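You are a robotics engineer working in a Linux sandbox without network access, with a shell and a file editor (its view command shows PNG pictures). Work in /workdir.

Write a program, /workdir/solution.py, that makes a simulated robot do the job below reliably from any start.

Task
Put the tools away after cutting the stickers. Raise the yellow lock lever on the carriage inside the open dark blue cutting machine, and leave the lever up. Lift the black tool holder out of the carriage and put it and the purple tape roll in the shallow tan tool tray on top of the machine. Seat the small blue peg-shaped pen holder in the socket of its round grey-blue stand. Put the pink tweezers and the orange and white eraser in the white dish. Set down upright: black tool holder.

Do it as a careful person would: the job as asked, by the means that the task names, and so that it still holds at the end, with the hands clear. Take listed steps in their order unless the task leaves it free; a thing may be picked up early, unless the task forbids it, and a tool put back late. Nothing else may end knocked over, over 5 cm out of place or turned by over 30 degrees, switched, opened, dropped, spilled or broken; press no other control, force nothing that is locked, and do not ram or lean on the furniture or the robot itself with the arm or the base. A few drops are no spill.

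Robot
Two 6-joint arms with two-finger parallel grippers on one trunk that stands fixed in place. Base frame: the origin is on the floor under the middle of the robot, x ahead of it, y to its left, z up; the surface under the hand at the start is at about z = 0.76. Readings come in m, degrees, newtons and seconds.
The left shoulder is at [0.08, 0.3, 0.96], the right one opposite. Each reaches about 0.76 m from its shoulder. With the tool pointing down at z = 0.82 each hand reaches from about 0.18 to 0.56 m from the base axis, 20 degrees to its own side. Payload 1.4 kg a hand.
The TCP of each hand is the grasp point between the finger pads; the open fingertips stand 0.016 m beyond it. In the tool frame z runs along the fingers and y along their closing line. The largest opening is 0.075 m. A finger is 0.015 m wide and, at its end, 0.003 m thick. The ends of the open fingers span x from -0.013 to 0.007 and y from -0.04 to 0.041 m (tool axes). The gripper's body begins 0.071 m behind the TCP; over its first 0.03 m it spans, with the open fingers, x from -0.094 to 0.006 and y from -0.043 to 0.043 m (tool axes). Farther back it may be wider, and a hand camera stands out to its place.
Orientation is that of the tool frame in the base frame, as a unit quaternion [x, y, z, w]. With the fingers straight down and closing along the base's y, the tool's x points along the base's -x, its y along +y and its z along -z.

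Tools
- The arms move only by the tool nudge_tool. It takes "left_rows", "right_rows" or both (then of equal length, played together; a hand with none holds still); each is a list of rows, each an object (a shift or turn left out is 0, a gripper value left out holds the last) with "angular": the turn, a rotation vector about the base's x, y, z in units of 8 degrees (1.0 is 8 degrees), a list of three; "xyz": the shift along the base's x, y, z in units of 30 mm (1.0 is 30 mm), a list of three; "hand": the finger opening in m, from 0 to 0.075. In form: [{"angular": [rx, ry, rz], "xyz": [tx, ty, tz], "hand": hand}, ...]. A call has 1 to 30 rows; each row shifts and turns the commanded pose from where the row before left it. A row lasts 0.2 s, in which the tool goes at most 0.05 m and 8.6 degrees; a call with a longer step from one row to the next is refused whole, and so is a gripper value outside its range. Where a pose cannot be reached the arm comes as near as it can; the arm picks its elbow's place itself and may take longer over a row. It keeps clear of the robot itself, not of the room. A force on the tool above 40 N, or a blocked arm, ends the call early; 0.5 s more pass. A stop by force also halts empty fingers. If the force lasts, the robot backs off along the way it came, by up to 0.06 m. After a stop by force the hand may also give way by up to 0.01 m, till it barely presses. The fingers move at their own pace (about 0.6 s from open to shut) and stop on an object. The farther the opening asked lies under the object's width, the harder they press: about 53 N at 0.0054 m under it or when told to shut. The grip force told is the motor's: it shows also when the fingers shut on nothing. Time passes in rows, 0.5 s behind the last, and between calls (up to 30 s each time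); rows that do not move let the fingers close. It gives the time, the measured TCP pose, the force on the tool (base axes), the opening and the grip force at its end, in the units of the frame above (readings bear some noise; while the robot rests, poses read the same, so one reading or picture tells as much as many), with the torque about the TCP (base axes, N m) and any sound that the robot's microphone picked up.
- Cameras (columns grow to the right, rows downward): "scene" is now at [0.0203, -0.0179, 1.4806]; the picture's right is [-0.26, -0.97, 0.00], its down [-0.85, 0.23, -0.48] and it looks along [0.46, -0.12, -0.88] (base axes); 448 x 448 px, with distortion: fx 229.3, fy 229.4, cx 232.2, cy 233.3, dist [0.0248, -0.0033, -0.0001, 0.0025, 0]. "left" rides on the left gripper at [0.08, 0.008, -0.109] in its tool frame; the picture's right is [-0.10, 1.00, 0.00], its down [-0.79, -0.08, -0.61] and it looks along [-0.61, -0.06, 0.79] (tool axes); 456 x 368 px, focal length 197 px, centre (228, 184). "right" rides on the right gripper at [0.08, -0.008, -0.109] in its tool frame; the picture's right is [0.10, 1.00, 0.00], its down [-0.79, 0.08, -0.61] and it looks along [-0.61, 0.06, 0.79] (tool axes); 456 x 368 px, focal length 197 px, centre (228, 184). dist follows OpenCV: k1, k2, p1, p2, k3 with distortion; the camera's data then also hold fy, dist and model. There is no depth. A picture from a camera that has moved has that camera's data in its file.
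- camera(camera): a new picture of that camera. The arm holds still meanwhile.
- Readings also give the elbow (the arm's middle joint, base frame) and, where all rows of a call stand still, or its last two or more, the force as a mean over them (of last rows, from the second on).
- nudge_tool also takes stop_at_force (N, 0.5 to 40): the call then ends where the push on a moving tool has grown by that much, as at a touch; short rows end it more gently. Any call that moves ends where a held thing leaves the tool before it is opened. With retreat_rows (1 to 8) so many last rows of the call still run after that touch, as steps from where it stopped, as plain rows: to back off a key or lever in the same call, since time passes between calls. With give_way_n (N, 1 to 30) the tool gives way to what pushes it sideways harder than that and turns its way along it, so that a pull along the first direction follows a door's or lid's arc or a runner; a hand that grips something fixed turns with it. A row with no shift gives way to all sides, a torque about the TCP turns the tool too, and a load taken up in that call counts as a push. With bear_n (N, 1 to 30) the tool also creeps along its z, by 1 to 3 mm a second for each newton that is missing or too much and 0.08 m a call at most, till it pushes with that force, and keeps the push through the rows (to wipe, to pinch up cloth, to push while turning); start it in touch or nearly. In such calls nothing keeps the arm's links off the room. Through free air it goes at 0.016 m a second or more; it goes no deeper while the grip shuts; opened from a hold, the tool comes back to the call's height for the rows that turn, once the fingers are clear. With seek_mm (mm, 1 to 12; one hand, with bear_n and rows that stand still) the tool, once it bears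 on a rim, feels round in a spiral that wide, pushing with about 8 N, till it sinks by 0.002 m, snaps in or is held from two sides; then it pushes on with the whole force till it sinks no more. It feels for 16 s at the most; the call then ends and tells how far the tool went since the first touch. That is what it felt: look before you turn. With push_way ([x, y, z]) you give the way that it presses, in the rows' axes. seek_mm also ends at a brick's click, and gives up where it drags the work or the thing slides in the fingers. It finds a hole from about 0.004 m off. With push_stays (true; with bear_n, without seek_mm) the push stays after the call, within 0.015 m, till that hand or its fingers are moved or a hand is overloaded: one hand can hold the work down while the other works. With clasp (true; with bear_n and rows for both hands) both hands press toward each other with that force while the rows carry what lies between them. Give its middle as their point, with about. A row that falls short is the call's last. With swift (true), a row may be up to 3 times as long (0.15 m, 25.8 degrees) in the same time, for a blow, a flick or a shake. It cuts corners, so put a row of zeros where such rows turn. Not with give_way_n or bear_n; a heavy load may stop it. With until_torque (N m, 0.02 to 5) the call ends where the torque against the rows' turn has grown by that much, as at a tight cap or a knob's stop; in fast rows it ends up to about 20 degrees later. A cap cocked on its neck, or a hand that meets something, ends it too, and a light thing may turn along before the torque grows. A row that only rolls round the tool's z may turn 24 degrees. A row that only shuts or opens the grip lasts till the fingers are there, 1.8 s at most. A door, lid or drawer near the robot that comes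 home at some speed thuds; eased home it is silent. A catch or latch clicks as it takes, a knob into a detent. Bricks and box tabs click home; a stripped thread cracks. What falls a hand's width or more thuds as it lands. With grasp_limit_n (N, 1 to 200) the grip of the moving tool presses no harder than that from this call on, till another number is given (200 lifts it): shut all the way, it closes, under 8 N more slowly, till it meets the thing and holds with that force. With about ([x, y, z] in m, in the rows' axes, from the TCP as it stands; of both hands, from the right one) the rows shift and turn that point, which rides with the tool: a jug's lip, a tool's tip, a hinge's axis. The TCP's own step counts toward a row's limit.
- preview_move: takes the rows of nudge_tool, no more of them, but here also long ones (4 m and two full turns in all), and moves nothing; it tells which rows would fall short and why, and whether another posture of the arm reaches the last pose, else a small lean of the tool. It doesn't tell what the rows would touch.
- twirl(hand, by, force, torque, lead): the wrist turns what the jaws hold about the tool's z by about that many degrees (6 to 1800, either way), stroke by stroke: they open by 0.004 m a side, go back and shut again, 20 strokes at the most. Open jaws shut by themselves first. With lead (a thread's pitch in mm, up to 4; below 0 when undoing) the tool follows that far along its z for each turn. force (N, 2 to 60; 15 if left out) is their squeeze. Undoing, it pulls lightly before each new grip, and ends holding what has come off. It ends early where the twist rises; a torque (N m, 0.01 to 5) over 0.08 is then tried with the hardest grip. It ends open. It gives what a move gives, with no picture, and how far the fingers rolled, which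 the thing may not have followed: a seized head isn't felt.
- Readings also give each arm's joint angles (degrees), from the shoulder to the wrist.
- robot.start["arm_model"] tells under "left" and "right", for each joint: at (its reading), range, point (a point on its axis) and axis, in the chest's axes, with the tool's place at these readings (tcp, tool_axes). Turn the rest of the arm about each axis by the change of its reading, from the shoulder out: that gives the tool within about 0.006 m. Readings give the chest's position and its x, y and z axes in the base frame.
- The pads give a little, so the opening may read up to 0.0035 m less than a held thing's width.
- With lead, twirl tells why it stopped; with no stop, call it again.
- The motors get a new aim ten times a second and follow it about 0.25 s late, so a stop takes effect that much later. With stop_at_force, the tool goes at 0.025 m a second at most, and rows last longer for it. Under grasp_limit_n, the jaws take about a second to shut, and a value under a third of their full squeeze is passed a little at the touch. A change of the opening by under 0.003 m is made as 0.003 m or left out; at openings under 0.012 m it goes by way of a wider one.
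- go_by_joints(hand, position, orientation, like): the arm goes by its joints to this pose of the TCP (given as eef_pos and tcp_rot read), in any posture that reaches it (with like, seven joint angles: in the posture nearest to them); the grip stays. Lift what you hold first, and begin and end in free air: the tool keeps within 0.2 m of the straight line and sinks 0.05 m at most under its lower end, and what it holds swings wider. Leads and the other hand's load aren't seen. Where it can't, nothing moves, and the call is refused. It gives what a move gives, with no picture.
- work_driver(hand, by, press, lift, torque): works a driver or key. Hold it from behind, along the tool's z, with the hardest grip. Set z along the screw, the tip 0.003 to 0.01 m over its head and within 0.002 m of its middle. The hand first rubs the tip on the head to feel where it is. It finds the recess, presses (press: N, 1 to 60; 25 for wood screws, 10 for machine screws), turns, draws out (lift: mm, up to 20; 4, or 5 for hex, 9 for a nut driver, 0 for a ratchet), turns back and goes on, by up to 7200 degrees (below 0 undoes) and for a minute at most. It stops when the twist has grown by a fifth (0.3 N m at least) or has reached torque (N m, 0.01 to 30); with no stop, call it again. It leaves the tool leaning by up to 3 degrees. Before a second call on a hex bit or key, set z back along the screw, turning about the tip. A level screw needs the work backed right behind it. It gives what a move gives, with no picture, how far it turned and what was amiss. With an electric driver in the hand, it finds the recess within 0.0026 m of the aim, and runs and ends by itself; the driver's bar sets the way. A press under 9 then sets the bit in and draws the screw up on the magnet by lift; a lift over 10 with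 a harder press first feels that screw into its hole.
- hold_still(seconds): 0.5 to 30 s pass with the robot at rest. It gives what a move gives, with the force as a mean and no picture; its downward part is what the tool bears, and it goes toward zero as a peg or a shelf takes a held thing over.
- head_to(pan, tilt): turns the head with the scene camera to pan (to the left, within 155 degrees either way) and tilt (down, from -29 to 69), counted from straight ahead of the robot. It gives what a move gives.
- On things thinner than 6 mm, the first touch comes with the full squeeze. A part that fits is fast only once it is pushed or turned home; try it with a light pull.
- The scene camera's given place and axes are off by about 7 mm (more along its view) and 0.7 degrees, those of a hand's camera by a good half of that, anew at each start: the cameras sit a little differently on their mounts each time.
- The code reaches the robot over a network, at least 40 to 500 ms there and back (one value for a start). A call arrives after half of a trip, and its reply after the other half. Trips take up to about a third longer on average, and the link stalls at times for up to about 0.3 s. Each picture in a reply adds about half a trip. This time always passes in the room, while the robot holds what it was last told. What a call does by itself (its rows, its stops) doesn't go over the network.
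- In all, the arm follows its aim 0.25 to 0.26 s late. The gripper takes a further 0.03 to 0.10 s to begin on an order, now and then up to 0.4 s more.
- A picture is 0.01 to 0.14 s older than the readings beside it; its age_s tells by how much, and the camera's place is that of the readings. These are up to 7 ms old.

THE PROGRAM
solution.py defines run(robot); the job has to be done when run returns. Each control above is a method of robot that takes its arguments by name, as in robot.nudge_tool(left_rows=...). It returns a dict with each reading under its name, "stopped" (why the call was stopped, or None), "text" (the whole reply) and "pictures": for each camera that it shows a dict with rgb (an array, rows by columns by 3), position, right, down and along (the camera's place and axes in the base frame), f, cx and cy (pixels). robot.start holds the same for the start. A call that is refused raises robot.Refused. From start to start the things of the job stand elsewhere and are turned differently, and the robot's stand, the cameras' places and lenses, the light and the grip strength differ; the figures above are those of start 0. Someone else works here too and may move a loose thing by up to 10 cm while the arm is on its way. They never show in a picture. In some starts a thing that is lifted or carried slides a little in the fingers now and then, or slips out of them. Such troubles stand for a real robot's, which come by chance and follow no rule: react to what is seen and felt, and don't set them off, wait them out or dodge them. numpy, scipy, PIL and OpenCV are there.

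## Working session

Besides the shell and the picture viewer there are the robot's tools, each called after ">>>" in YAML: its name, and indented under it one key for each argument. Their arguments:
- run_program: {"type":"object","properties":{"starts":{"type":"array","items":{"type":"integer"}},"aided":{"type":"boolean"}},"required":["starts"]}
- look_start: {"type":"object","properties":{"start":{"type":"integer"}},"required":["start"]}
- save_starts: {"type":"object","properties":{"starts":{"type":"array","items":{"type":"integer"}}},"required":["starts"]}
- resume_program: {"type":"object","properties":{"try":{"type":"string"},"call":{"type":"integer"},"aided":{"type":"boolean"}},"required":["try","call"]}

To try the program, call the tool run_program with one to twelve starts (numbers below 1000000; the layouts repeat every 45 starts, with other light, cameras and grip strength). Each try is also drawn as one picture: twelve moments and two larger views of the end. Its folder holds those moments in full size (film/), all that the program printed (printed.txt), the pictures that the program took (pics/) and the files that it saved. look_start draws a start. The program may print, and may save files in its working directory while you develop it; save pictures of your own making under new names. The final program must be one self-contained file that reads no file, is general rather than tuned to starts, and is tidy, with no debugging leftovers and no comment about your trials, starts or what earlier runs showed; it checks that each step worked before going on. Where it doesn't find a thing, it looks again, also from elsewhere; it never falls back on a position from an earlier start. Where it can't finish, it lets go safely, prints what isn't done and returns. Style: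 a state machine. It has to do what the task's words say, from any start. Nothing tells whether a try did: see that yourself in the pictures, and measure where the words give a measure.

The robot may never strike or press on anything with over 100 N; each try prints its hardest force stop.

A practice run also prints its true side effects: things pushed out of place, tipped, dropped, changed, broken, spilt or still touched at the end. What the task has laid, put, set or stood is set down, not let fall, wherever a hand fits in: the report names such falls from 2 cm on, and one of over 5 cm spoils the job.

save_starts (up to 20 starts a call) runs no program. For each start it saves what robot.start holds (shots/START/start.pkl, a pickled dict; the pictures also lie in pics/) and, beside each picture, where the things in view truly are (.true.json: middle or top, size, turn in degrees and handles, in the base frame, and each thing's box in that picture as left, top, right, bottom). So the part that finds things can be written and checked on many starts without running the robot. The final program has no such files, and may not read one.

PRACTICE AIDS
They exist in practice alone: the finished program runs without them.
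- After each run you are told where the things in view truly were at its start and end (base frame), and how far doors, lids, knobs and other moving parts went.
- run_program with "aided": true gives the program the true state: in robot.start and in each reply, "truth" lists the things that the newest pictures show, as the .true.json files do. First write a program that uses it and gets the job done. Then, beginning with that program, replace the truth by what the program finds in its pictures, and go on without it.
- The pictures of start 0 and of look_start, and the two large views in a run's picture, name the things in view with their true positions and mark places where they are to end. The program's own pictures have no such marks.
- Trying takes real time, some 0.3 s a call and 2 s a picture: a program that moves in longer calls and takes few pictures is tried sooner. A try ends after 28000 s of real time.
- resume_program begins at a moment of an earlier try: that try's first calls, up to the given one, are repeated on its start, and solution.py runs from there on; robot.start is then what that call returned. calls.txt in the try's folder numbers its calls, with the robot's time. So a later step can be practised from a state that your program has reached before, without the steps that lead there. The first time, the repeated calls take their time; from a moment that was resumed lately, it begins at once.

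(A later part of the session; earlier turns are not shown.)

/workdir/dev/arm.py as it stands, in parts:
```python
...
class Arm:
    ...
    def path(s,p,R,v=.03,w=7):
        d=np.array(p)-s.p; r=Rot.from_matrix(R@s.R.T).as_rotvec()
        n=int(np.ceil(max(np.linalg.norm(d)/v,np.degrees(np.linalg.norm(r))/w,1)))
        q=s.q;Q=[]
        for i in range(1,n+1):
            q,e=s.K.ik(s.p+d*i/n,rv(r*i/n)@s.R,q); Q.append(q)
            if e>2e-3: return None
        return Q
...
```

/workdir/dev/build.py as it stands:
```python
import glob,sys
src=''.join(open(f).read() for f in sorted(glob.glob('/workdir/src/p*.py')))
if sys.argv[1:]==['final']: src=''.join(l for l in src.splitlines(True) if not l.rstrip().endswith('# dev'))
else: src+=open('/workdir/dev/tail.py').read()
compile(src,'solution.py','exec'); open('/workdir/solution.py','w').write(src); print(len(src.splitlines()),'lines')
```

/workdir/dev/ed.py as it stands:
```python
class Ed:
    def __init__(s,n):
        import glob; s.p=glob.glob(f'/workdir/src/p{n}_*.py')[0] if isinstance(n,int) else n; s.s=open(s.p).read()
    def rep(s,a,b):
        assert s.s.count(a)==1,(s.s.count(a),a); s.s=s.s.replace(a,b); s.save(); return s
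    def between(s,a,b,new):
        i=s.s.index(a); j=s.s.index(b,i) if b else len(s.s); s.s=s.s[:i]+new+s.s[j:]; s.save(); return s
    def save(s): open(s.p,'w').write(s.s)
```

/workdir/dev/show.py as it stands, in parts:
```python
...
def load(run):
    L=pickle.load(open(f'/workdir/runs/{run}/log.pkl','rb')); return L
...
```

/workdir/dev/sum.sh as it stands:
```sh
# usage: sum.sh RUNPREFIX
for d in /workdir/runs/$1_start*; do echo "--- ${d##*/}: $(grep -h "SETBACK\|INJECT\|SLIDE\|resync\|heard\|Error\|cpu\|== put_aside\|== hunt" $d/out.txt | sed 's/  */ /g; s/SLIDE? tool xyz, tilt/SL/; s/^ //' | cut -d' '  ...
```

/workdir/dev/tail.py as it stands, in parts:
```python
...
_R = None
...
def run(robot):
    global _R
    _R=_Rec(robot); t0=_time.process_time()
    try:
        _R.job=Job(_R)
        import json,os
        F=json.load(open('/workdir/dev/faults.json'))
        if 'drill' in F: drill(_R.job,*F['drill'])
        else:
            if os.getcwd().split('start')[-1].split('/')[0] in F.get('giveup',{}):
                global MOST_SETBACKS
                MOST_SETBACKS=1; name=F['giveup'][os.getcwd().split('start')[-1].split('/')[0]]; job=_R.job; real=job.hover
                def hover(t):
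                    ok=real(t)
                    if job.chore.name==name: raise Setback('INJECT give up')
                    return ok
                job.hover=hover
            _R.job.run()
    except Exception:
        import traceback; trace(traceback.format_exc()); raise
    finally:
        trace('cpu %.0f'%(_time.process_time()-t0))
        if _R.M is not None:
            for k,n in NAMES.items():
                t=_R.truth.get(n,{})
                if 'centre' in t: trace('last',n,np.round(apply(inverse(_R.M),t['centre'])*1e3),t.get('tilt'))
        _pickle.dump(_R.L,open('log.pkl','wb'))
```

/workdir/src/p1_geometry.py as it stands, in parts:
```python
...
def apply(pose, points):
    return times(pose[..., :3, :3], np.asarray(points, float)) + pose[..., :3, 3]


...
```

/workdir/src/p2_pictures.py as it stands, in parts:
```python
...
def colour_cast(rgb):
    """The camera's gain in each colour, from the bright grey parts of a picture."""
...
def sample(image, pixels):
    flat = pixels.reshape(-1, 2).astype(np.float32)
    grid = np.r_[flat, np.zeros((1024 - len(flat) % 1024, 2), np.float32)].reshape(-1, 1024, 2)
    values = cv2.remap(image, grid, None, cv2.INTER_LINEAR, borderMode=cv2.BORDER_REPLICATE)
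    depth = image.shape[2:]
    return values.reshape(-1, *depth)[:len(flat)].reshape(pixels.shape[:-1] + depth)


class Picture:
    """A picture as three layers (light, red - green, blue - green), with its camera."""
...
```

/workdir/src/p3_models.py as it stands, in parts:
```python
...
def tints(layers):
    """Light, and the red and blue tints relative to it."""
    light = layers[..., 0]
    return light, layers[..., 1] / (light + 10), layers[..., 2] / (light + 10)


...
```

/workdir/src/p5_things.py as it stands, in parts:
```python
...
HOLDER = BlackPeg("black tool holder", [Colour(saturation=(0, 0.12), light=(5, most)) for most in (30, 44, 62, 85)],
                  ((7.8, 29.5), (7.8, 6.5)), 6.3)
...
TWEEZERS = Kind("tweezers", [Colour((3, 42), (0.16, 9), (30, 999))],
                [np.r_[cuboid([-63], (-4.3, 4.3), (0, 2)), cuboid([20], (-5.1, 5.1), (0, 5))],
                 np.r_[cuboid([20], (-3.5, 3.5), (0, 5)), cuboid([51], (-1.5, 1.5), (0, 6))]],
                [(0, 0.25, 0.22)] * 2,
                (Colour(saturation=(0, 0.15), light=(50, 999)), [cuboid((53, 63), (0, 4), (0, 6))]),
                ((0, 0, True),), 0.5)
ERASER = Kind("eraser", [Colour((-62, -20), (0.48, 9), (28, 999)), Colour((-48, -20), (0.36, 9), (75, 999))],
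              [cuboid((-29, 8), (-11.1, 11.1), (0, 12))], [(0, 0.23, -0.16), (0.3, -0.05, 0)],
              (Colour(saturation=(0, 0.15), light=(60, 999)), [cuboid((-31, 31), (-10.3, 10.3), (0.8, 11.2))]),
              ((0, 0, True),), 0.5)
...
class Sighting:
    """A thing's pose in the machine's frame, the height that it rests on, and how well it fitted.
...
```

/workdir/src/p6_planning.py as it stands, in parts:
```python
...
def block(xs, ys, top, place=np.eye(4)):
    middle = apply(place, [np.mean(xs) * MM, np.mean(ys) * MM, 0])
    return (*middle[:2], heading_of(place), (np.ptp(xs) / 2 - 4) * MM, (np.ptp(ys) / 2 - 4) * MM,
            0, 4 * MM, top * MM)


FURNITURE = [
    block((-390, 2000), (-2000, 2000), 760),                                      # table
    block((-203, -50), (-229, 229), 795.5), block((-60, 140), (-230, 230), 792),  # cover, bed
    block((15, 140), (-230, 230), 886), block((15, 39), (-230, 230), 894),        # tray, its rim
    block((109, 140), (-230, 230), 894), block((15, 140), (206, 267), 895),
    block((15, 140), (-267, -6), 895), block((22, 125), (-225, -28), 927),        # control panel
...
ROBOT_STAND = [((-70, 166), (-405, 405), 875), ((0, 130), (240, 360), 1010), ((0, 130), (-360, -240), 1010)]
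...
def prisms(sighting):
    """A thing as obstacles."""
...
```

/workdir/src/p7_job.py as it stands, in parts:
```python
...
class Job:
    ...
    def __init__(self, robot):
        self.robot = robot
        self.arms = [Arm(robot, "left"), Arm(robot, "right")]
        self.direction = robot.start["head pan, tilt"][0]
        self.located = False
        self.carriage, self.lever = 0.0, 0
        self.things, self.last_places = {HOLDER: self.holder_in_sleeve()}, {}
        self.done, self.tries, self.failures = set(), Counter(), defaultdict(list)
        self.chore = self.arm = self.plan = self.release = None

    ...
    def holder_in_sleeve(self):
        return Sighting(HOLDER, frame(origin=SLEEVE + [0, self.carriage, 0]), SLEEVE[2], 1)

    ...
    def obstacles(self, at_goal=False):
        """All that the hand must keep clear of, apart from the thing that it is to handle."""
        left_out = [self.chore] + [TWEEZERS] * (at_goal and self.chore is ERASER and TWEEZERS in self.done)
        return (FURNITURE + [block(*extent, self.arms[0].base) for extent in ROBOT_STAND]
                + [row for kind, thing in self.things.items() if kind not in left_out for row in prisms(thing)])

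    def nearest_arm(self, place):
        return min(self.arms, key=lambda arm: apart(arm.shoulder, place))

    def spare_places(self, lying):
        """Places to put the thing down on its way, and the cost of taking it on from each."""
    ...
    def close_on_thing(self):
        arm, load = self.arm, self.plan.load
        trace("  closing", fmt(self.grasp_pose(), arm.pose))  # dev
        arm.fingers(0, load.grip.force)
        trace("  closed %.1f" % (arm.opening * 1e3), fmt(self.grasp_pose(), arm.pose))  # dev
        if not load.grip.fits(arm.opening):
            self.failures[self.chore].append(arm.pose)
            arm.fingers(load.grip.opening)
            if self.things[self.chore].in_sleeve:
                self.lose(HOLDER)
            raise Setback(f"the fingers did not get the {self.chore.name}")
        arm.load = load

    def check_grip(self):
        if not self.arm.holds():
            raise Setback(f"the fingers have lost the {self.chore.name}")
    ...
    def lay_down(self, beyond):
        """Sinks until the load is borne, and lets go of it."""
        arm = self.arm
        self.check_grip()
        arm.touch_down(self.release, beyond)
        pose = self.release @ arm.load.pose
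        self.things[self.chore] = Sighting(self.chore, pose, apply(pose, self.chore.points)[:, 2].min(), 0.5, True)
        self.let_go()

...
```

```bash
cd /workdir && sed -n '/== set_down black/,/== seat/p' runs/041_start183/out.txt | grep -v "saw \(dish\|stand\|eraser\|tweezers\|pen\)" | cut -c1-130 | head -90; grep -n "def colour_cast" -A50 src/p2*.py; grep -h "holder fit" runs/03[3-9]*/out.txt | awk '{print $5}' | sort -n | awk '{a[NR]=$1} END {for(i=0;i<=20;i++) printf "%s ", a[int(1+i*(NR-1)/20)]; print NR}'
```

```text
 49   93 == set_down black tool holder
 51   96   load err [-0.4  0.8 -2. ] tilt est 0.2 true 1 w 16.6
 51   96   look left True 1.00 111 [-0.2 -0.2  0.   0.6 -0.1 -0.3]
 56  102   sink [-0.1  0.   0.1 -0.   0.6  1.4]
 57  104   sink [-0.1 -0.3  0.1  0.8  0.1  2.9]
 58  106   sink [-0.3 -1.2 -0.   3.  -0.1  6. ]
 62  112 == check black tool holder
 63  115   travelled -15/46 [-113.5  219.2 1031. ] [-0.2 -0.2  0.1  0.5 -0.7  2. ]
 65  117   look left True 0.78 113 [-0.1  0.1  0.2 -0.2  0.3  0.6]
 65  117   holder fit 0.51 0.35
 65  117 doubtful ['black tool holder']
 66  120   travelled 15/46 [-190.8  100.1 1031. ] [-0.3 -0.1 -0.1 -1.  -0.4  2.2]
 67  120   look left True 0.94 190 [ 0.2 -0.  -0.   0.1  0.4 -0. ]
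 67  120   holder fit 0.33 0.35
 67  120 doubtful ['black tool holder']
 68  126   travelled -45/58 [-120.9  360.9 1031. ] [ 0.4 -0.1  0.3  1.4  0.5 -1.3]
 69  126   look left True 0.87 100 [-0.2  0.1 -0.1 -0.5  0.   0.7]
 69  126   holder fit 0.42 0.62
 69  126 doubtful ['black tool holder']
 69  126 SETBACK not all is in the tray
 69  126 == recover black tool holder
 69  126 == survey black tool holder
 72  133   saw tape roll 0.97 [-254  294  768] hd 0  err [-1.8 -0.9]
 72  133 == choose black tool holder
 72  133 == approach black tool holder
 72  133 == hunt black tool holder
 74  142   travelled -15/46 [-113.5  219.2 1031. ] [-0.2  0.2 -0.2  0.4 -0.2 -2. ]
 75  142   look left True 0.79 116 [-0.   0.   0.3  0.2  1.4  0.9]
 75  142   holder fit 0.48 0.42
 75  142   not seen black tool holder 0.62 [  4.5 -11.7 804. ]
 76  146   travelled -15/46 [-113.5  149.2 1006. ] [ 0.1  0.3  0.  -1.   0.3 -2. ]
 77  146   look left True 0.80 146 [ 0.2  0.1 -0.  -0.1  0.4  0. ]
 77  146   holder fit 0.36 0.37
 77  146   not seen black tool holder 0.57 [ 56.   -2.7 806.8]
 78  152   travelled -30/34 [-202.  170.  930.] [-0.1 -0.3  0.2  1.1  0.1  2.3]
 79  152   look left True 0.99 187 [ 0.2 -0.   0.1 -0.4 -0.3 -0.4]
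 79  152   holder fit 0.30 0.30
 79  152   not seen black tool holder 0.30 [-66.1 151.5 810.3]
 80  160   travelled -30/34 [-202.  450.  930.] [ 0.1  0.5  0.1 -0.2  0.3 -1.7]
 81  160   look left True 0.91 80 [-0.2 -0.1  0.2  0.5 -0.9  1. ]
 81  160   holder fit 0.49 0.35
 81  160   not seen black tool holder 0.30 [-246.7   91.2  772. ]
 84  176   travelled 15/10 [-333.5 -189.2 1000. ] [-0.1  0.2 -0.3 -0.7 -1.3 -0.9]
 85  176   look right True 0.87 75 [-0.7  0.2  0.9 -5.   0.4 -0.4]
 85  176   holder fit 0.30 0.30
 85  176   not seen black tool holder 0.40 [156.2 154.5 804. ]
 89  197   travelled -45/22 [-402.4  182.4  930. ] [-0.3 -0.6 -0.3  0.2 -0.   1.5]
 90  197   look left True 0.96 99 [ 0.6 -0.2  0.3  0.6  2.9 -0.9]
 90  197   holder fit 0.40 0.30
 90  197   not seen black tool holder None
 91  206   travelled -15/22 [-418.   435.5  930. ] [-0.1  0.2 -0.2  0.1  0.6 -2.3]
 92  206   look left True 0.84 37 [-0.4 -0.2 -0.1  0.5 -1.5  0.3]
 92  206   holder fit 0.30 0.30
 92  206   not seen black tool holder 0.47 [-96.4 222.5 774.8]
 95  220   travelled 45/22 [-402.4 -182.4  930. ] [ 0.4 -0.3  0.4 -0.1  1.8  1.6]
 96  220   look right True 0.94 100 [-0.3 -0.3 -0.2  0.5  0.3  0.3]
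 96  220   holder fit 0.30 0.30
 96  220   not seen black tool holder 0.34 [-60.7 122.2 820.5]
 97  228   travelled -0/34 [-210. -420.  930.] [-0.  -0.2 -0.   2.2 -2.1 -0.3]
 98  228   look right True 0.95 106 [ 0.4 -0.1  0.1  1.8  4.3  1.5]
 98  228   holder fit 0.30 0.30
 98  228   not seen black tool holder 0.44 [  13.4 -118.9  804. ]
 99  234   travelled 15/22 [-418.  -435.5  930. ] [-0.2  0.  -0.  -1.4 -0.8 -0.3]
100  234   look right False 0.80 36 [0. 0. 0. 0. 0. 0.]
100  234   holder fit 0.30 0.30
100  234   not seen black tool holder 0.52 [-209.1   94.8  774.8]
100  234 SETBACK the black tool holder can't be found
100  234 == recover black tool holder
100  234 == survey black tool holder
103  242   saw tape roll 0.94 [-253  296  768] hd 0  err [-1.2  0.5]
103  242 == choose black tool holder
103  242 == approach black tool holder
103  242 plan left 8:-0/64
103  242 == extract black tool holder
105  254   travelled -0/64 [-54.4   8.5 871.8] [-0.1 -0.2  0.  -0.4 -1.2  4.9]
107  255   look left True 0.94 266 [ 0.2  0.1 -0.   0.9  1.4 -0.5]
107  255   carriage 0.73 33 -1.8
109  258   look left True 0.93 250 [-0.1  0.  -0.5 -1.4 -2.9  0.1]
109  258   carriage 0.59 22 -2.3
113  262   look left True 0.92 208 [-0.  -0.  -0.1  0.1 -0.3 -0.1]
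115  264   closing [-0.2 -0.2 -0.1 -0.5 -0.5  0.1]
116  266   closed 0.0 [ 0.   0.2  0.1 -0.4 -0.4 -1.2]
117  267 SETBACK the fingers did not get the black tool holder
117  267 == recover black tool holder
118  270 == survey black tool holder
122  281   saw tape roll 0.95 [-254  295  768] hd 0  err [-2.1 -0.4]
122  281 == choose black tool holder
122  281 == approach black tool holder
122  281 == hunt black tool holder
124  291   travelled -15/46 [-115.9   38.8  949. ] [-0.   0.1  0.2  0.6 -0.3 -1.1]
5:def colour_cast(rgb):
6-    """The camera's gain in each colour, from the bright grey parts of a picture."""
7-    pixels = np.asarray(rgb, float).reshape(-1, 3) + 1
8-    light = pixels.mean(1)
9-    grey = (pixels.max(1) < 250) & (np.ptp(pixels, axis=1) < 0.25 * light)
10-    if grey.sum() < 500:
11-        return np.ones(3)
12-    grey &= light >= np.percentile(light[grey], 60)
13-    return np.median(pixels[grey] / light[grey, None], axis=0)
14-
15-
16-def sample(image, pixels):
17-    flat = pixels.reshape(-1, 2).astype(np.float32)
18-    grid = np.r_[flat, np.zeros((1024 - len(flat) % 1024, 2), np.float32)].reshape(-1, 1024, 2)
19-    values = cv2.remap(image, grid, None, cv2.INTER_LINEAR, borderMode=cv2.BORDER_REPLICATE)
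20-    depth = image.shape[2:]
21-    return values.reshape(-1, *depth)[:len(flat)].reshape(pixels.shape[:-1] + depth)
22-
23-
24-class Picture:
25-    """A picture as three layers (light, red - green, blue - green), with its camera."""
26-
27-    def __init__(self, shot, cast):
28-        rgb = (np.asarray(shot["rgb"]) / cast).astype(np.float32)
29-        self.layers = np.dstack([rgb.mean(2), rgb[..., 0] - rgb[..., 1], rgb[..., 2] - rgb[..., 1]])
30-        axes = Rotation.from_matrix(np.c_[shot["right"], shot["down"], shot["along"]])
31-        self.pose = frame(axes.as_matrix(), shot["position"])
32-        self.focal = np.array([shot["f"], shot.get("fy", shot["f"])])
33-        self.centre = np.array([shot["cx"], shot["cy"]]) - 0.5
34-        self.distortion = np.array(shot.get("dist", np.zeros(5)), float)
35-        self.blind = np.zeros(rgb.shape[:2], bool)
36-        self.sure = True
37-
38-    def pixels(self, points, camera):
39-        """Where points fall, given the camera's pose in their frame; far off if behind it."""
40-        local = (points - camera[:3, 3]) @ camera[:3, :3]
41-        flat = np.clip(local[..., :2] / np.maximum(local[..., 2:], 1e-4), -3, 3)
42-        if self.distortion.any():
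43-            k1, k2, p1, p2, k3 = self.distortion
44-            x, y = np.moveaxis(np.clip(flat, -1.6, 1.6), -1, 0)
45-            r = x * x + y * y
46-            radial = 1 + r * (k1 + r * (k2 + r * k3))
47-            flat = np.stack([x * radial + 2 * p1 * x * y + p2 * (r + 2 * x * x),
48-                             y * radial + 2 * p2 * x * y + p1 * (r + 2 * y * y)], -1)
49-        return flat * self.focal + self.centre
50-
51-    def hits(self, pixel, height):
52-        """Where the ray through a pixel meets a level plane."""
53-        flat = cv2.undistortPoints(np.float64([[(pixel - self.centre) / self.focal]]), np.eye(3), self.distortion)
54-        ray = self.pose[:3, :3] @ np.r_[flat.ravel(), 1]
55-        distance = (height - self.pose[2, 3]) / (ray[2] or 1e-9)
0.30 0.30 0.40 0.79 0.81 0.82 0.83 0.84 0.85 0.85 0.86 0.87 0.88 0.89 0.89 0.90 0.91 0.92 0.94 0.95 1.03 108
```

```bash
cd /workdir && cat > dev/t95.py <<'E'
import pickle,sys,cv2,numpy as np
sys.path.insert(0,'/workdir'); import solution as S
np.set_printoptions(precision=3,suppress=True)
L=pickle.load(open('runs/041_start183/log.pkl','rb'))
ims=[]
for i,(n,kw,o) in enumerate(L[:70]):
    if n=='camera':
        sh=o['pictures'][kw['camera']]; print(i,kw['camera'],'cast of this pic',S.colour_cast(sh['rgb']),'used',o.get('est',{}).get('cast'))
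        if i in (3,65,67):
            c=L[65][2]['est']['cast']; ims.append(np.clip(sh['rgb']/c,0,255).astype('uint8')[::-1,::-1,::-1])
for i in (3,65,67):
    sh=L[i][2]['pictures']['left']; p=S.Picture(sh,L[65][2]['est']['cast']); l,r,b=S.tints(cv2.GaussianBlur(p.layers,(0,0),.8))
    ims.append(np.clip(np.dstack([128+b*400,128+0*l,128+r*400]),0,255).astype('uint8')[::-1,::-1])
cv2.imwrite('view/a.png',np.vstack([np.hstack(ims[:3]),np.hstack(ims[3:])]))
E
python dev/t95.py
```

```text
3 left cast of this pic [1.098 0.941 0.951] used None
7 right cast of this pic [1.055 0.991 0.954] used None
10 scene cast of this pic [1.047 0.99  0.963] used None
13 left cast of this pic [1.051 0.925 1.025] used [1.098 0.941 0.951]
15 left cast of this pic [1.049 0.922 1.033] used [1.098 0.941 0.951]
18 left cast of this pic [1.049 0.921 1.031] used [1.098 0.941 0.951]
20 left cast of this pic [1.053 0.921 1.027] used [1.098 0.941 0.951]
25 left cast of this pic [1.053 0.919 1.028] used [1.098 0.941 0.951]
33 left cast of this pic [1.049 0.921 1.031] used [1.098 0.941 0.951]
36 left cast of this pic [1.051 0.922 1.027] used [1.098 0.941 0.951]
38 left cast of this pic [1.057 0.919 1.024] used [1.098 0.941 0.951]
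41 left cast of this pic [1.055 0.92  1.024] used [1.098 0.941 0.951]
49 left cast of this pic [1.048 0.927 1.026] used [1.098 0.941 0.951]
51 left cast of this pic [1.063 0.924 1.015] used [1.098 0.941 0.951]
65 left cast of this pic [1.051 0.932 1.025] used [1.098 0.941 0.951]
67 left cast of this pic [1.065 0.932 1.004] used [1.098 0.941 0.951]
69 left cast of this pic [1.051 0.926 1.028] used [1.098 0.941 0.951]
```

View /workdir/view/a.png

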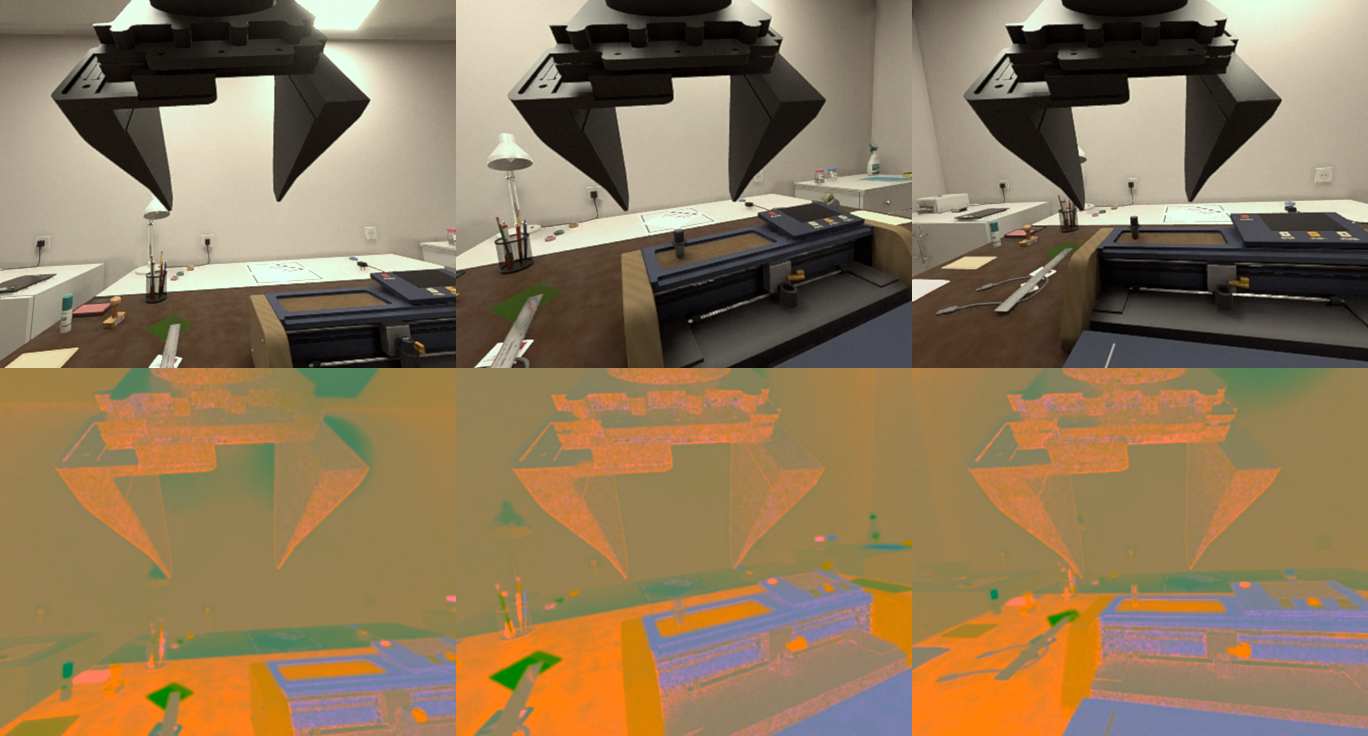

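```bash
cd /workdir && cat > dev/t96.py <<'E'
import sys,cv2,numpy as np,glob,os
sys.path.insert(0,'/workdir'); import solution as S
np.set_printoptions(precision=3,suppress=True,linewidth=200)
def old(rgb):
    pixels = np.asarray(rgb, float).reshape(-1, 3) + 1
    light = pixels.mean(1)
    grey = (pixels.max(1) < 250) & (np.ptp(pixels, axis=1) < 0.25 * light)
    if grey.sum() < 500: return np.ones(3)
    grey &= light >= np.percentile(light[grey], 60)
    return np.median(pixels[grey] / light[grey, None], axis=0)
def new(rgb):
    pixels = np.asarray(rgb, float).reshape(-1, 3) + 1
    pixels = pixels[pixels.max(1) < 250]
    light = pixels.mean(1); shares=pixels/light[:,None]
    cast=np.median(shares[light>=np.percentile(light,75)],axis=0)
    grey=np.ptp(shares/cast,axis=1)<.25
    grey &= light >= np.percentile(light[grey], 60)
    return np.median(shares[grey],axis=0)
if __name__=='__main__':
    seen={}
    for r in sorted(glob.glob('runs/0[234]*_start*')):
        s=r.split('start')[1]
        for side in ('left','right','scene'):
            fs=[f for f in sorted(glob.glob(r+f'/pics/*_{side}.png')) if '000_' not in f]
            if fs and int(os.path.basename(fs[0])[:3])<25: seen[s,side]=fs[0]
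    rows=[]
    for (s,side),f in seen.items():
        rgb=cv2.imread(f)[...,::-1]; a,b=old(rgb),new(rgb)
        rows.append((np.ptp(a/b),np.ptp(b),s,side,a,b,(rgb.max(2)>=250).mean()))
    print(len(rows))
    for side in ('hand','scene'):
        R=[r for r in rows if (r[3]=='scene')==(side=='scene')]
        print(side,'diff pct',np.percentile([r[0] for r in R],[50,80,90,95,100]),'strength',np.percentile([r[1] for r in R],[10,50,80,90,95,100]))
        for r in sorted(R,key=lambda r:-r[0])[:9]: print('  %.3f %.3f'%r[:2],*r[2:6],'%.2f'%r[6])
    for key in [('183','left'),('86','left'),('79','right')]:
        p=cv2.imread(seen[key])[...,::-1][100:].reshape(-1,3)+1.; l=p.mean(1)
        print(key,[ (lo,np.median(p[(l>lo)&(l<lo+20)]/l[(l>lo)&(l<lo+20),None],axis=0)) for lo in (10,30,110,150,190,210,230) if ((l>lo)&(l<lo+20)).sum()>200])
E
python dev/t96.py
```

```text
291
hand diff pct [0.    0.001 0.001 0.001 0.183] strength [0.021 0.069 0.103 0.123 0.145 0.327]
  0.183 0.327 183 left [1.098 0.941 0.951] [1.183 0.961 0.856] 0.11
  0.015 0.180 25 right [1.083 1.    0.917] [1.09 1.   0.91] 0.01
  0.006 0.220 40 right [1.115 0.984 0.901] [1.118 0.984 0.899] 0.01
  0.005 0.196 74 right [1.099 0.994 0.907] [1.101 0.994 0.905] 0.07
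  0.003 0.172 25 left [1.089 0.991 0.921] [1.091 0.991 0.919] 0.07
  0.002 0.174 190 right [1.099 0.974 0.928] [1.1   0.974 0.926] 0.00
  0.002 0.166 58 right [1.094 0.977 0.93 ] [1.095 0.977 0.929] 0.03
  0.001 0.042 83 left [1.022 1.    0.98 ] [1.022 0.999 0.98 ] 0.02
  0.001 0.171 191 left [1.087 0.997 0.917] [1.088 0.997 0.917] 0.04
scene diff pct [0.    0.    0.    0.001 0.002] strength [0.025 0.069 0.113 0.139 0.159 0.19 ]
  0.002 0.190 65 scene [1.094 1.    0.906] [1.095 1.    0.905] 0.00
  0.001 0.159 32 scene [1.075 1.009 0.917] [1.075 1.009 0.917] 0.00
  0.001 0.083 184 scene [1.045 0.993 0.963] [1.045 0.994 0.962] 0.00
  0.001 0.177 60 scene [1.091 0.994 0.915] [1.091 0.994 0.915] 0.00
  0.001 0.188 14 scene [1.097 0.995 0.909] [1.097 0.995 0.909] 0.00
  0.001 0.178 74 scene [1.083 1.012 0.906] [1.083 1.013 0.905] 0.00
  0.000 0.013 84 scene [1.009 0.996 0.996] [1.009 0.997 0.996] 0.00
  0.000 0.140 38 scene [1.07  1.    0.931] [1.07  1.    0.931] 0.00
  0.000 0.134 12 scene [1.07  0.993 0.937] [1.071 0.993 0.937] 0.00
('183', 'left') [(10, array([1.333, 0.923, 0.739])), (30, array([1.213, 0.956, 0.829])), (110, array([1.211, 0.962, 0.828])), (150, array([1.189, 0.96 , 0.851])), (190, array([1.182, 0.96 , 0.858])), (210, array([1.154, 0.973, 0.873])), (230, array([1.061, 1.011, 0.928]))]
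('86', 'left') [(10, array([1.077, 1.   , 0.931])), (30, array([1.   , 1.007, 1.   ])), (110, array([1.021, 1.003, 0.976])), (150, array([1.01 , 1.002, 0.988])), (190, array([1.   , 1.002, 0.998])), (210, array([0.992, 1.002, 1.005])), (230, array([0.974, 1.003, 1.024]))]
('79', 'right') [(10, array([1.149, 0.987, 0.868])), (30, array([1.05 , 1.   , 0.953])), (110, array([1.057, 0.997, 0.946])), (150, array([1.046, 0.996, 0.958])), (190, array([1.038, 0.998, 0.964])), (210, array([1.022, 0.992, 0.986]))]
```

```bash
cd /workdir && grep -n "== \|SETBACK\|SLIDE\|plan \|saw black" runs/041_start183/out.txt | sed -n '20,75p' | cut -c1-110 | cut -d: -f2- | tr -s ' ' | tr '\n' ';'; echo; python - <<'E'
import pickle
L=pickle.load(open('runs/041_start183/log.pkl','rb')); last=None
for i,(n,kw,o) in enumerate(L):
    if isinstance(o,str): continue
    for t in o.get('truth',[]) or []:
        if t['name']=='contour holder' and 'centre' in t and i>60:
            v=(tuple(t['centre']),t['tilt'])
            if v!=last: print(i,v); last=v
E
grep -n "^def goals" -A42 src/p6*.py; grep -n "^def prisms" -A16 src/p6*.py
```

```text
100 234 == survey black tool holder;103 242 == choose black tool holder;103 242 == approach black tool holder;103 242 plan left 8:-0/64;103 242 == extract black tool holder;117 267 SETBACK the fingers did not get the black tool holder;117 267 == recover black tool holder;118 270 == survey black tool holder;122 281 == choose black tool holder;122 281 == approach black tool holder;122 281 == hunt black tool holder;130 305 saw black tool holder 0.76 [ 17 -2 807] hd 144 LYING err [ -57.1 -171.4];130 305 == approach black tool holder;132 309 saw black tool holder 0.52 [ 11 26 817] hd 0 err [ -63.3 -142.9];132 309 SETBACK there is no way to take the black tool holder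;132 309 == recover black tool holder;132 309 == survey black tool holder;136 324 == choose black tool holder;136 324 == approach black tool holder;141 342 SETBACK lost sight of the black tool holder;141 342 == recover black tool holder;141 342 == survey black tool holder;145 356 == choose black tool holder;145 356 == approach black tool holder;145 356 == hunt black tool holder;152 379 saw black tool holder 0.71 [ 32 -10 807] hd 147 LYING err [ -42.2 -178.7];152 379 == approach black tool holder;157 400 saw black tool holder 0.61 [117 -86 804] hd -173 LYING err [ 42.9 -255.1];157 400 SETBACK there is no way to take the black tool holder;157 400 == recover black tool holder;157 400 == survey black tool holder;161 418 == choose black tool holder;161 418 == approach tape roll;163 430 plan left 10:-50/47;165 433 == grasp tape roll;179 453 == carry tape roll;182 461 == set_down tape roll;194 481 == check tape roll;198 488 == survey tape roll;201 495 == choose tape roll;201 495 == approach pen holder;203 502 plan left 1:-30/23;205 507 == grasp pen holder;213 520 == carry pen holder;215 524 == seat pen holder;232 552 == check pen holder;235 556 == survey pen holder;239 566 == choose pen holder;239 566 == approach tweezers;242 576 plan right 3:95/26;244 583 plan right 2:97/29;246 586 == grasp tweezers;257 601 == carry tweezers;259 606 == set_down tweezers;266 618 == check tweezers;269 623 == survey tweezers;
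61 ((0.753, 0.169, 0.911), 0)
183 ((0.753, 0.17, 0.911), 1)
184 ((0.754, 0.169, 0.911), 3)
185 ((0.753, 0.17, 0.911), 0)
186 ((0.753, 0.17, 0.911), 1)
187 ((0.754, 0.169, 0.911), 2)
188 ((0.754, 0.169, 0.911), 3)
189 ((0.755, 0.169, 0.911), 5)
190 ((0.756, 0.167, 0.911), 11)
191 ((0.757, 0.166, 0.911), 14)
192 ((0.759, 0.17, 0.911), 14)
193 ((0.77, 0.157, 0.898), 77)
166:def goals(kind, things):
167-    """The poses in which a thing may be let go where it belongs, and a cost for each."""
168-    if kind is PEN:
169-        return spread([things[STAND].pose[:3, 3] + 4 * MM * UP])
170-    if kind is HOLDER:
171-        spots = [(x, y, TRAY_FLOOR) for x in (0.07, 0.06, 0.053) for y in (0.03, 0.17)]
172-        poses, tilts = spread(spots, ((0, 0), (0, -2)))
173-        return poses, ((0.07 - poses[:, 0, 3]) / 0.01) ** 2 + 2 * tilts
174-    if kind is TAPE:
175-        spots = product((0.073, 0.066), (0.045, 0.07, 0.1, 0.13, 0.155), [TRAY_FLOOR])
176-        poses, tilts = spread(spots, product([0], range(-40, 1, 8)))
177-        nearest = apply(poses[:, None], kind.points)[..., 0].min(1)
178-        costs = (tilts / 12) ** 2 + (np.maximum(0.05 - nearest, 0) / 0.003) ** 2 + ((poses[:, 1, 3] - 0.1) / 0.06) ** 2
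179-        if HOLDER in things:
180-            costs += 50 * (apart(poses[:, :3, 3], things[HOLDER].middle) < 0.074)
181-        return lowered(poses, kind.points, lambda points: TRAY_FLOOR), costs
182-    return dish_goals(kind, things)
183-
184-
185-def spare_poses(kind, things, lying):
186-    """Poses at free places, for putting a thing down on its way; a peg may have to lie, one on its head by degrees."""
187-    spots = [(x, y, TABLE) for x in (-0.31, -0.27 - 0.01 * (kind is TWEEZERS)) for y in np.arange(-0.36, 0.37, 0.06)]
188-    spots += [(x, y, TABLE) for x in (-0.21, -0.14) for y in (-0.4, -0.33, 0.33, 0.4)]
189-    spots += [(-0.14, y, COVER_TOP) for y in np.arange(-0.15, 0.16, 0.06) if kind is not PEN]
190-    others = [thing for thing in things.values() if thing.kind is not kind]
191-    spots = [spot for spot in spots
192-             if all(apart(other.middle, spot) > other.kind.radius + kind.radius + 0.03 for other in others)]
193-    poses = spread(spots)[0][::2]
194-    if lying:
195-        tilt, height, _ = kind.rests[2 if things[kind].pose[2, 2] < -0.9 else 1]
196-        poses = poses[:, None] @ frame(turn([0, tilt * DEG, 0]), [-0.025, 0, height * MM]) @ frame(yawed([0, 180]))
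197-    return poses.reshape(-1, 4, 4)
198-
199-
200-def raised(arm, poses, height):
201-    """The poses lifted; far ones are drawn in a little toward the shoulder so as to stay within reach."""
202-    inward = (arm.shoulder - poses[..., :3, 3]) * [1, 1, 0]
203-    slant = np.clip(2 * np.linalg.norm(inward, axis=-1, keepdims=True) - 0.8, 0, 0.2)
204-    return moved(poses, height * (UP + slant * unit(inward)))
205-
206-
207-def poised(arm, pose):
208-    """The pose from which the open fingers come down round a thing, within the plane between them."""
28:def prisms(sighting):
29-    """A thing as obstacles."""
30-    if sighting.kind is DISH:
31-        return [(*sighting.middle[:2], 0, 0, 0, ring * MM, radius * MM, sighting.pose[2, 3] + top * MM)
32-                for ring, radius, top in ((0, 40, 6), (48, 8, 15), (53, 5, 27), (57.5, 3, 41))]
33-    level, rows = frame(yawed(heading_of(sighting.pose))), []
34-    for part in sighting.kind.parts:
35-        points = apply(inverse(level) @ sighting.pose, part)
36-        middle, half = (points.min(0) + points.max(0)) / 2, np.ptp(points, axis=0) / 2
37-        radius = half[:2].min()
38-        rows.append((*apply(level, middle)[:2], heading_of(level), *(half[:2] - radius), 0, radius,
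39-                     middle[2] + half[2]))
40-    return rows
41-
42-
43-def gaps(poses, spheres, obstacles):
44-    """For each pose, the distance of each of the spheres that ride on it to the nearest obstacle."""
```

```bash
cd /workdir && python - <<'E'
import sys; sys.path.insert(0,'dev')
from ed import Ed
e=Ed(2)
e.between('def colour_cast(rgb):','def sample(','''def colour_cast(rgb):
    """The camera's gain in each colour, from the bright parts of a picture that have its prevailing tint."""
    pixels = np.asarray(rgb, float).reshape(-1, 3) + 1
    pixels = pixels[pixels.max(1) < 250]
    light = pixels.mean(1)
    shares = pixels / light[:, None]
    prevailing = np.median(shares[light >= np.percentile(light, 75)], axis=0)
    grey = np.ptp(shares / prevailing, axis=1) < 0.25
    return np.median(shares[grey & (light >= np.percentile(light[grey], 60))], axis=0)


''')
e=Ed(7)
e.rep('self.things, self.last_places = {HOLDER: self.holder_in_sleeve()}, {}','self.things, self.last_places, self.left_at = {HOLDER: self.holder_in_sleeve()}, {}, {}')
e.rep('''        """All that the hand must keep clear of, apart from the thing that it is to handle."""
        left_out = [self.chore] + [TWEEZERS] * (at_goal and self.chore is ERASER and TWEEZERS in self.done)
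        return (FURNITURE + [block(*extent, self.arms[0].base) for extent in ROBOT_STAND]
                + [row for kind, thing in self.things.items() if kind not in left_out for row in prisms(thing)])
''','''        """All that the hand must keep clear of, apart from the thing that it is to handle.

        A thing that was set down and then not seen there may still be where it was left.
        """
        left_out = [self.chore] + [TWEEZERS] * (at_goal and self.chore is ERASER and TWEEZERS in self.done)
        things = [*self.things.values(), *(thing for kind, thing in self.left_at.items() if kind not in self.done)]
        return (FURNITURE + [block(*extent, self.arms[0].base) for extent in ROBOT_STAND]
                + [row for thing in things if thing.kind not in left_out for row in prisms(thing)])
''')
e.rep('''        arm.load = load

''','''        arm.load = load
        self.left_at.pop(self.chore, None)

''')
e.rep('''        self.things[self.chore] = Sighting(self.chore, pose, apply(pose, self.chore.points)[:, 2].min(), 0.5, True)
''','''        floor = apply(pose, self.chore.points)[:, 2].min()
        self.things[self.chore] = self.left_at[self.chore] = Sighting(self.chore, pose, floor, 0.5, True)
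''')
# dev fault: a check that never recognises the holder
e=Ed('/workdir/dev/tail.py')
e.rep("            _R.job.run()\n","""            if os.getcwd().split('start')[-1].split('/')[0] in F.get('blind',[]):
                global stands_in_tray
                stands_in_tray=lambda *a: False
            _R.job.run()
""")
E
python dev/build.py; awk 'length>120 && !/# dev/' src/*.py; echo '{"blind":["184"]}' > dev/faults.json; python - <<'E'
import sys,glob,cv2,numpy as np
sys.path.insert(0,'/workdir'); sys.path.insert(0,'/workdir/dev'); import solution as S, t96
# every head picture of the recent runs: new against old estimate
d=[(np.ptp(S.colour_cast(im)/t96.old(im)),f) for f in glob.glob('/workdir/runs/0[34][05678]_start*/pics/*_scene.png') if '000_' not in f for im in [cv2.imread(f)[...,::-1]]]
print(len(d),sorted(d)[-4:])
E
```

```text
2210 lines
409 [(np.float64(0.0018805093712571663), '/workdir/runs/035_start65/pics/094_scene.png'), (np.float64(0.0019250461230535532), '/workdir/runs/035_start65/pics/176_scene.png'), (np.float64(0.0019299233915709424), '/workdir/runs/035_start65/pics/198_scene.png'), (np.float64(0.002003116193306176), '/workdir/runs/035_start65/pics/014_scene.png')]
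```

>>> run_program:
  starts: [183,184]
  aided: true

```text
start 183: the program ran to its end; ended at 363 s after 186 calls; force stops 0; side effects: none; picture: runs/042_start183/film.png
truly, at the start (base frame, m): washi tape middle [0.427, 0.295, 0.767], turned 25.0 degrees; plotter tool tray top [0.753, 0.1, 0.886], turned -90.0 degrees; holder lock lever middle [0.678, -0.004, 0.84], turned to 0.0 degrees (shut 0.0, open 75.0); contour holder middle [0.679, 0.01, 0.829], turned -90.0 degrees; pen holder middle [0.349, 0.241, 0.785], turned 82.0 degrees; holder stand top [0.44, 0.1, 0.764], turned -90.0 degrees; craft tweezers middle [0.383, -0.23, 0.761], turned 97.0 degrees; sorting dish middle [0.504, -0.373, 0.781], turned -180.0 degrees; eraser middle [0.356, -0.423, 0.766], turned -34.0 degrees; tweezer leg middle [0.384, -0.238, 0.765], turned to -0.0 degrees (shut 0.0, open 3.0); holder stand middle [0.44, 0.1, 0.775], turned -90.0 degrees; plotter front cover middle [0.546, 0.0, 0.783], turned to 119.6 degrees (shut 0.0, open 120.0); notebook cover middle [0.712, -0.458, 0.772], turned to -0.0 degrees (shut 0.0, open 180.0); feed key middle [0.721, -0.098, 0.91], slid to -0.0 (shut 0.0, open 0.002); data lead connector middle [0.657, 0.564, 0.764], turned 117.0 degrees; plotter control panel middle [0.753, -0.126, 0.911], turned to 12.0 degrees (shut 12.0, open 62.0)
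truly, at the end (base frame, m): washi tape middle [0.751, 0.07, 0.893], turned 46.0 degrees; plotter tool tray top [0.753, 0.1, 0.886], turned -90.0 degrees; holder lock lever middle [0.688, -0.019, 0.84], turned to 75.0 degrees (shut 0.0, open 75.0); contour holder middle [0.751, 0.169, 0.911], turned -97.0 degrees; pen holder middle [0.441, 0.1, 0.789], turned 92.0 degrees; holder stand top [0.44, 0.1, 0.764], turned -89.0 degrees; craft tweezers middle [0.498, -0.4, 0.795], turned 39.0 degrees; sorting dish middle [0.504, -0.373, 0.781], turned -180.0 degrees; eraser middle [0.498, -0.362, 0.777], turned 29.0 degrees; tweezer leg middle [0.491, -0.402, 0.8], turned to -0.0 degrees (shut 0.0, open 3.0)
truly, parts that move: holder lock lever turns from 0 (shut) to 75 (open) degrees: 0 at the start, 0 to 75 on the way, 75 at the end; tweezer leg turns from 0 (shut) to 3 (open) degrees: -0 at the start, -0 to 0.3 on the way, -0 at the end; plotter front cover turns from 0 (shut) to 120 (open) degrees: 119.6 at the start, 119.6 to 119.6 on the way, 119.6 at the end; notebook cover turns from 0 (shut) to 180 (open) degrees: -0 at the start, -0 to -0 on the way, -0 at the end; feed key slides from 0 (shut) to 2 (open) mm: -0 at the start, -0 to -0 on the way, -0 at the end; plotter control panel turns from 12 (shut) to 62 (open) degrees: 12 at the start, 12 to 12 on the way, 12 at the end; plotter carriage slides from -52 (shut) to 252 (open) mm: 90 at the start, 90 to 91.3 on the way, 91.3 at the end; start key slides from 0 (shut) to 2 (open) mm: -0 at the start, -0 to -0 on the way, -0 at the end

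start 184: the program ran to its end; ended at 870 s after 428 calls; force stops 0; side effects: none; picture: runs/042_start184/film.png
truly, at the start (base frame, m): washi tape middle [0.422, 0.251, 0.767], turned -163.0 degrees; plotter tool tray top [0.703, 0.05, 0.886], turned -90.0 degrees; holder lock lever middle [0.628, -0.054, 0.84], turned to 0.0 degrees (shut 0.0, open 75.0); contour holder middle [0.629, -0.04, 0.829], turned -90.0 degrees; pen holder middle [0.292, 0.211, 0.785], turned -35.0 degrees; holder stand top [0.39, 0.05, 0.764], turned -90.0 degrees; craft tweezers middle [0.417, -0.292, 0.761], turned -9.0 degrees; sorting dish middle [0.455, -0.408, 0.781], turned 176.0 degrees; eraser middle [0.269, -0.457, 0.766], turned 80.0 degrees; tweezer leg middle [0.409, -0.291, 0.765], turned to -0.0 degrees (shut 0.0, open 3.0); holder stand middle [0.39, 0.05, 0.775], turned -90.0 degrees; plotter front cover middle [0.496, -0.05, 0.783], turned to 119.6 degrees (shut 0.0, open 120.0); data lead connector middle [0.607, 0.514, 0.764], turned 117.0 degrees; plotter control panel middle [0.703, -0.176, 0.911], turned to 12.0 degrees (shut 12.0, open 62.0); data lead middle [0.685, 0.419, 0.763]; notebook cover middle [0.662, -0.508, 0.772], turned to -0.0 degrees (shut 0.0, open 180.0)
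truly, at the end (base frame, m): washi tape middle [0.702, 0.022, 0.893], turned -163.0 degrees; plotter tool tray top [0.703, 0.05, 0.886], turned -90.0 degrees; holder lock lever middle [0.638, -0.069, 0.84], turned to 74.9 degrees (shut 0.0, open 75.0); contour holder middle [0.697, 0.119, 0.911], turned -122.0 degrees; pen holder middle [0.39, 0.049, 0.789], turned -5.0 degrees; holder stand top [0.391, 0.049, 0.764], turned -90.0 degrees; craft tweezers middle [0.448, -0.436, 0.794], turned 37.0 degrees; sorting dish middle [0.455, -0.408, 0.781], turned 175.0 degrees; eraser middle [0.445, -0.402, 0.782], turned -146.0 degrees; tweezer leg middle [0.442, -0.44, 0.8], turned to -0.0 degrees (shut 0.0, open 3.0)
truly, parts that move: holder lock lever turns from 0 (shut) to 75 (open) degrees: 0 at the start, 0 to 75 on the way, 74.9 at the end; tweezer leg turns from 0 (shut) to 3 (open) degrees: -0 at the start, -0 to 0.1 on the way, -0 at the end; plotter front cover turns from 0 (shut) to 120 (open) degrees: 119.6 at the start, 119.6 to 119.6 on the way, 119.6 at the end; plotter control panel turns from 12 (shut) to 62 (open) degrees: 12 at the start, 12 to 12 on the way, 12 at the end; notebook cover turns from 0 (shut) to 180 (open) degrees: -0 at the start, -0 to -0 on the way, -0 at the end; plotter carriage slides from -52 (shut) to 252 (open) mm: 90 at the start, 90 to 91.1 on the way, 91.1 at the end; home key slides from 0 (shut) to 2 (open) mm: -0 at the start, -0 to -0 on the way, -0 at the end; start key slides from 0 (shut) to 2 (open) mm: -0 at the start, -0 to -0 on the way, -0 at the end
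Setback: not all is in the tray
Setback: not all is in the tray
Setback: not all is in the tray
Setback: not all is in the tray
Setback: there is no way to take the black tool holder
Setback: there is no way to take the black tool holder
Setback: the right arm was stopped: stopped in row 8 (right hand): the held thing left the tool; the commanded pose is now the measured one
Not done: putting the black tool holder in the tray.
```

```bash
cd /workdir && echo '{"none":{}}' > dev/faults.json && bash dev/sum.sh 042 | cut -c1-900; python dev/build.py final && python -m py_compile solution.py && awk 'length>120' solution.py | wc -l; md5sum solution.py
```

```text
--- 042_start183: 29 heard : click;186 cpu 26;
--- 042_start184: 29 heard : click;68 SETBACK not all is in the tray;72 == hunt black tool holder;109 SETBACK not all is in the tray;113 == hunt black tool holder;130 SL [ 10.7 -1.4 0.1 -177.9] w 25.9;130 == put_aside black tool holder;131 SL [ 9.1 1.1 -1.9 -28.3] w 25.9;163 SL [ -3.3 0.2 3.8 -26.9] w 25.9;163 == put_aside black tool holder;169 SL [ -6.3 -1.7 2.4 -13.1] w 25.9;210 SETBACK not all is in the tray;214 == hunt black tool holder;250 SETBACK not all is in the tray;254 == hunt black tool holder;259 SETBACK there is no way to take the black tool holder;266 SETBACK there is no way to take the black tool holder;360 SL [ 1. 2. 1.4 -3.3] w 8.6;391 SL [16.9 25.1 28.5 89.9] w 0.0;391 SETBACK the right arm 
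2053 lines
0
1dc916272c2d602cde51b75ce2ec0f9d  solution.py
```

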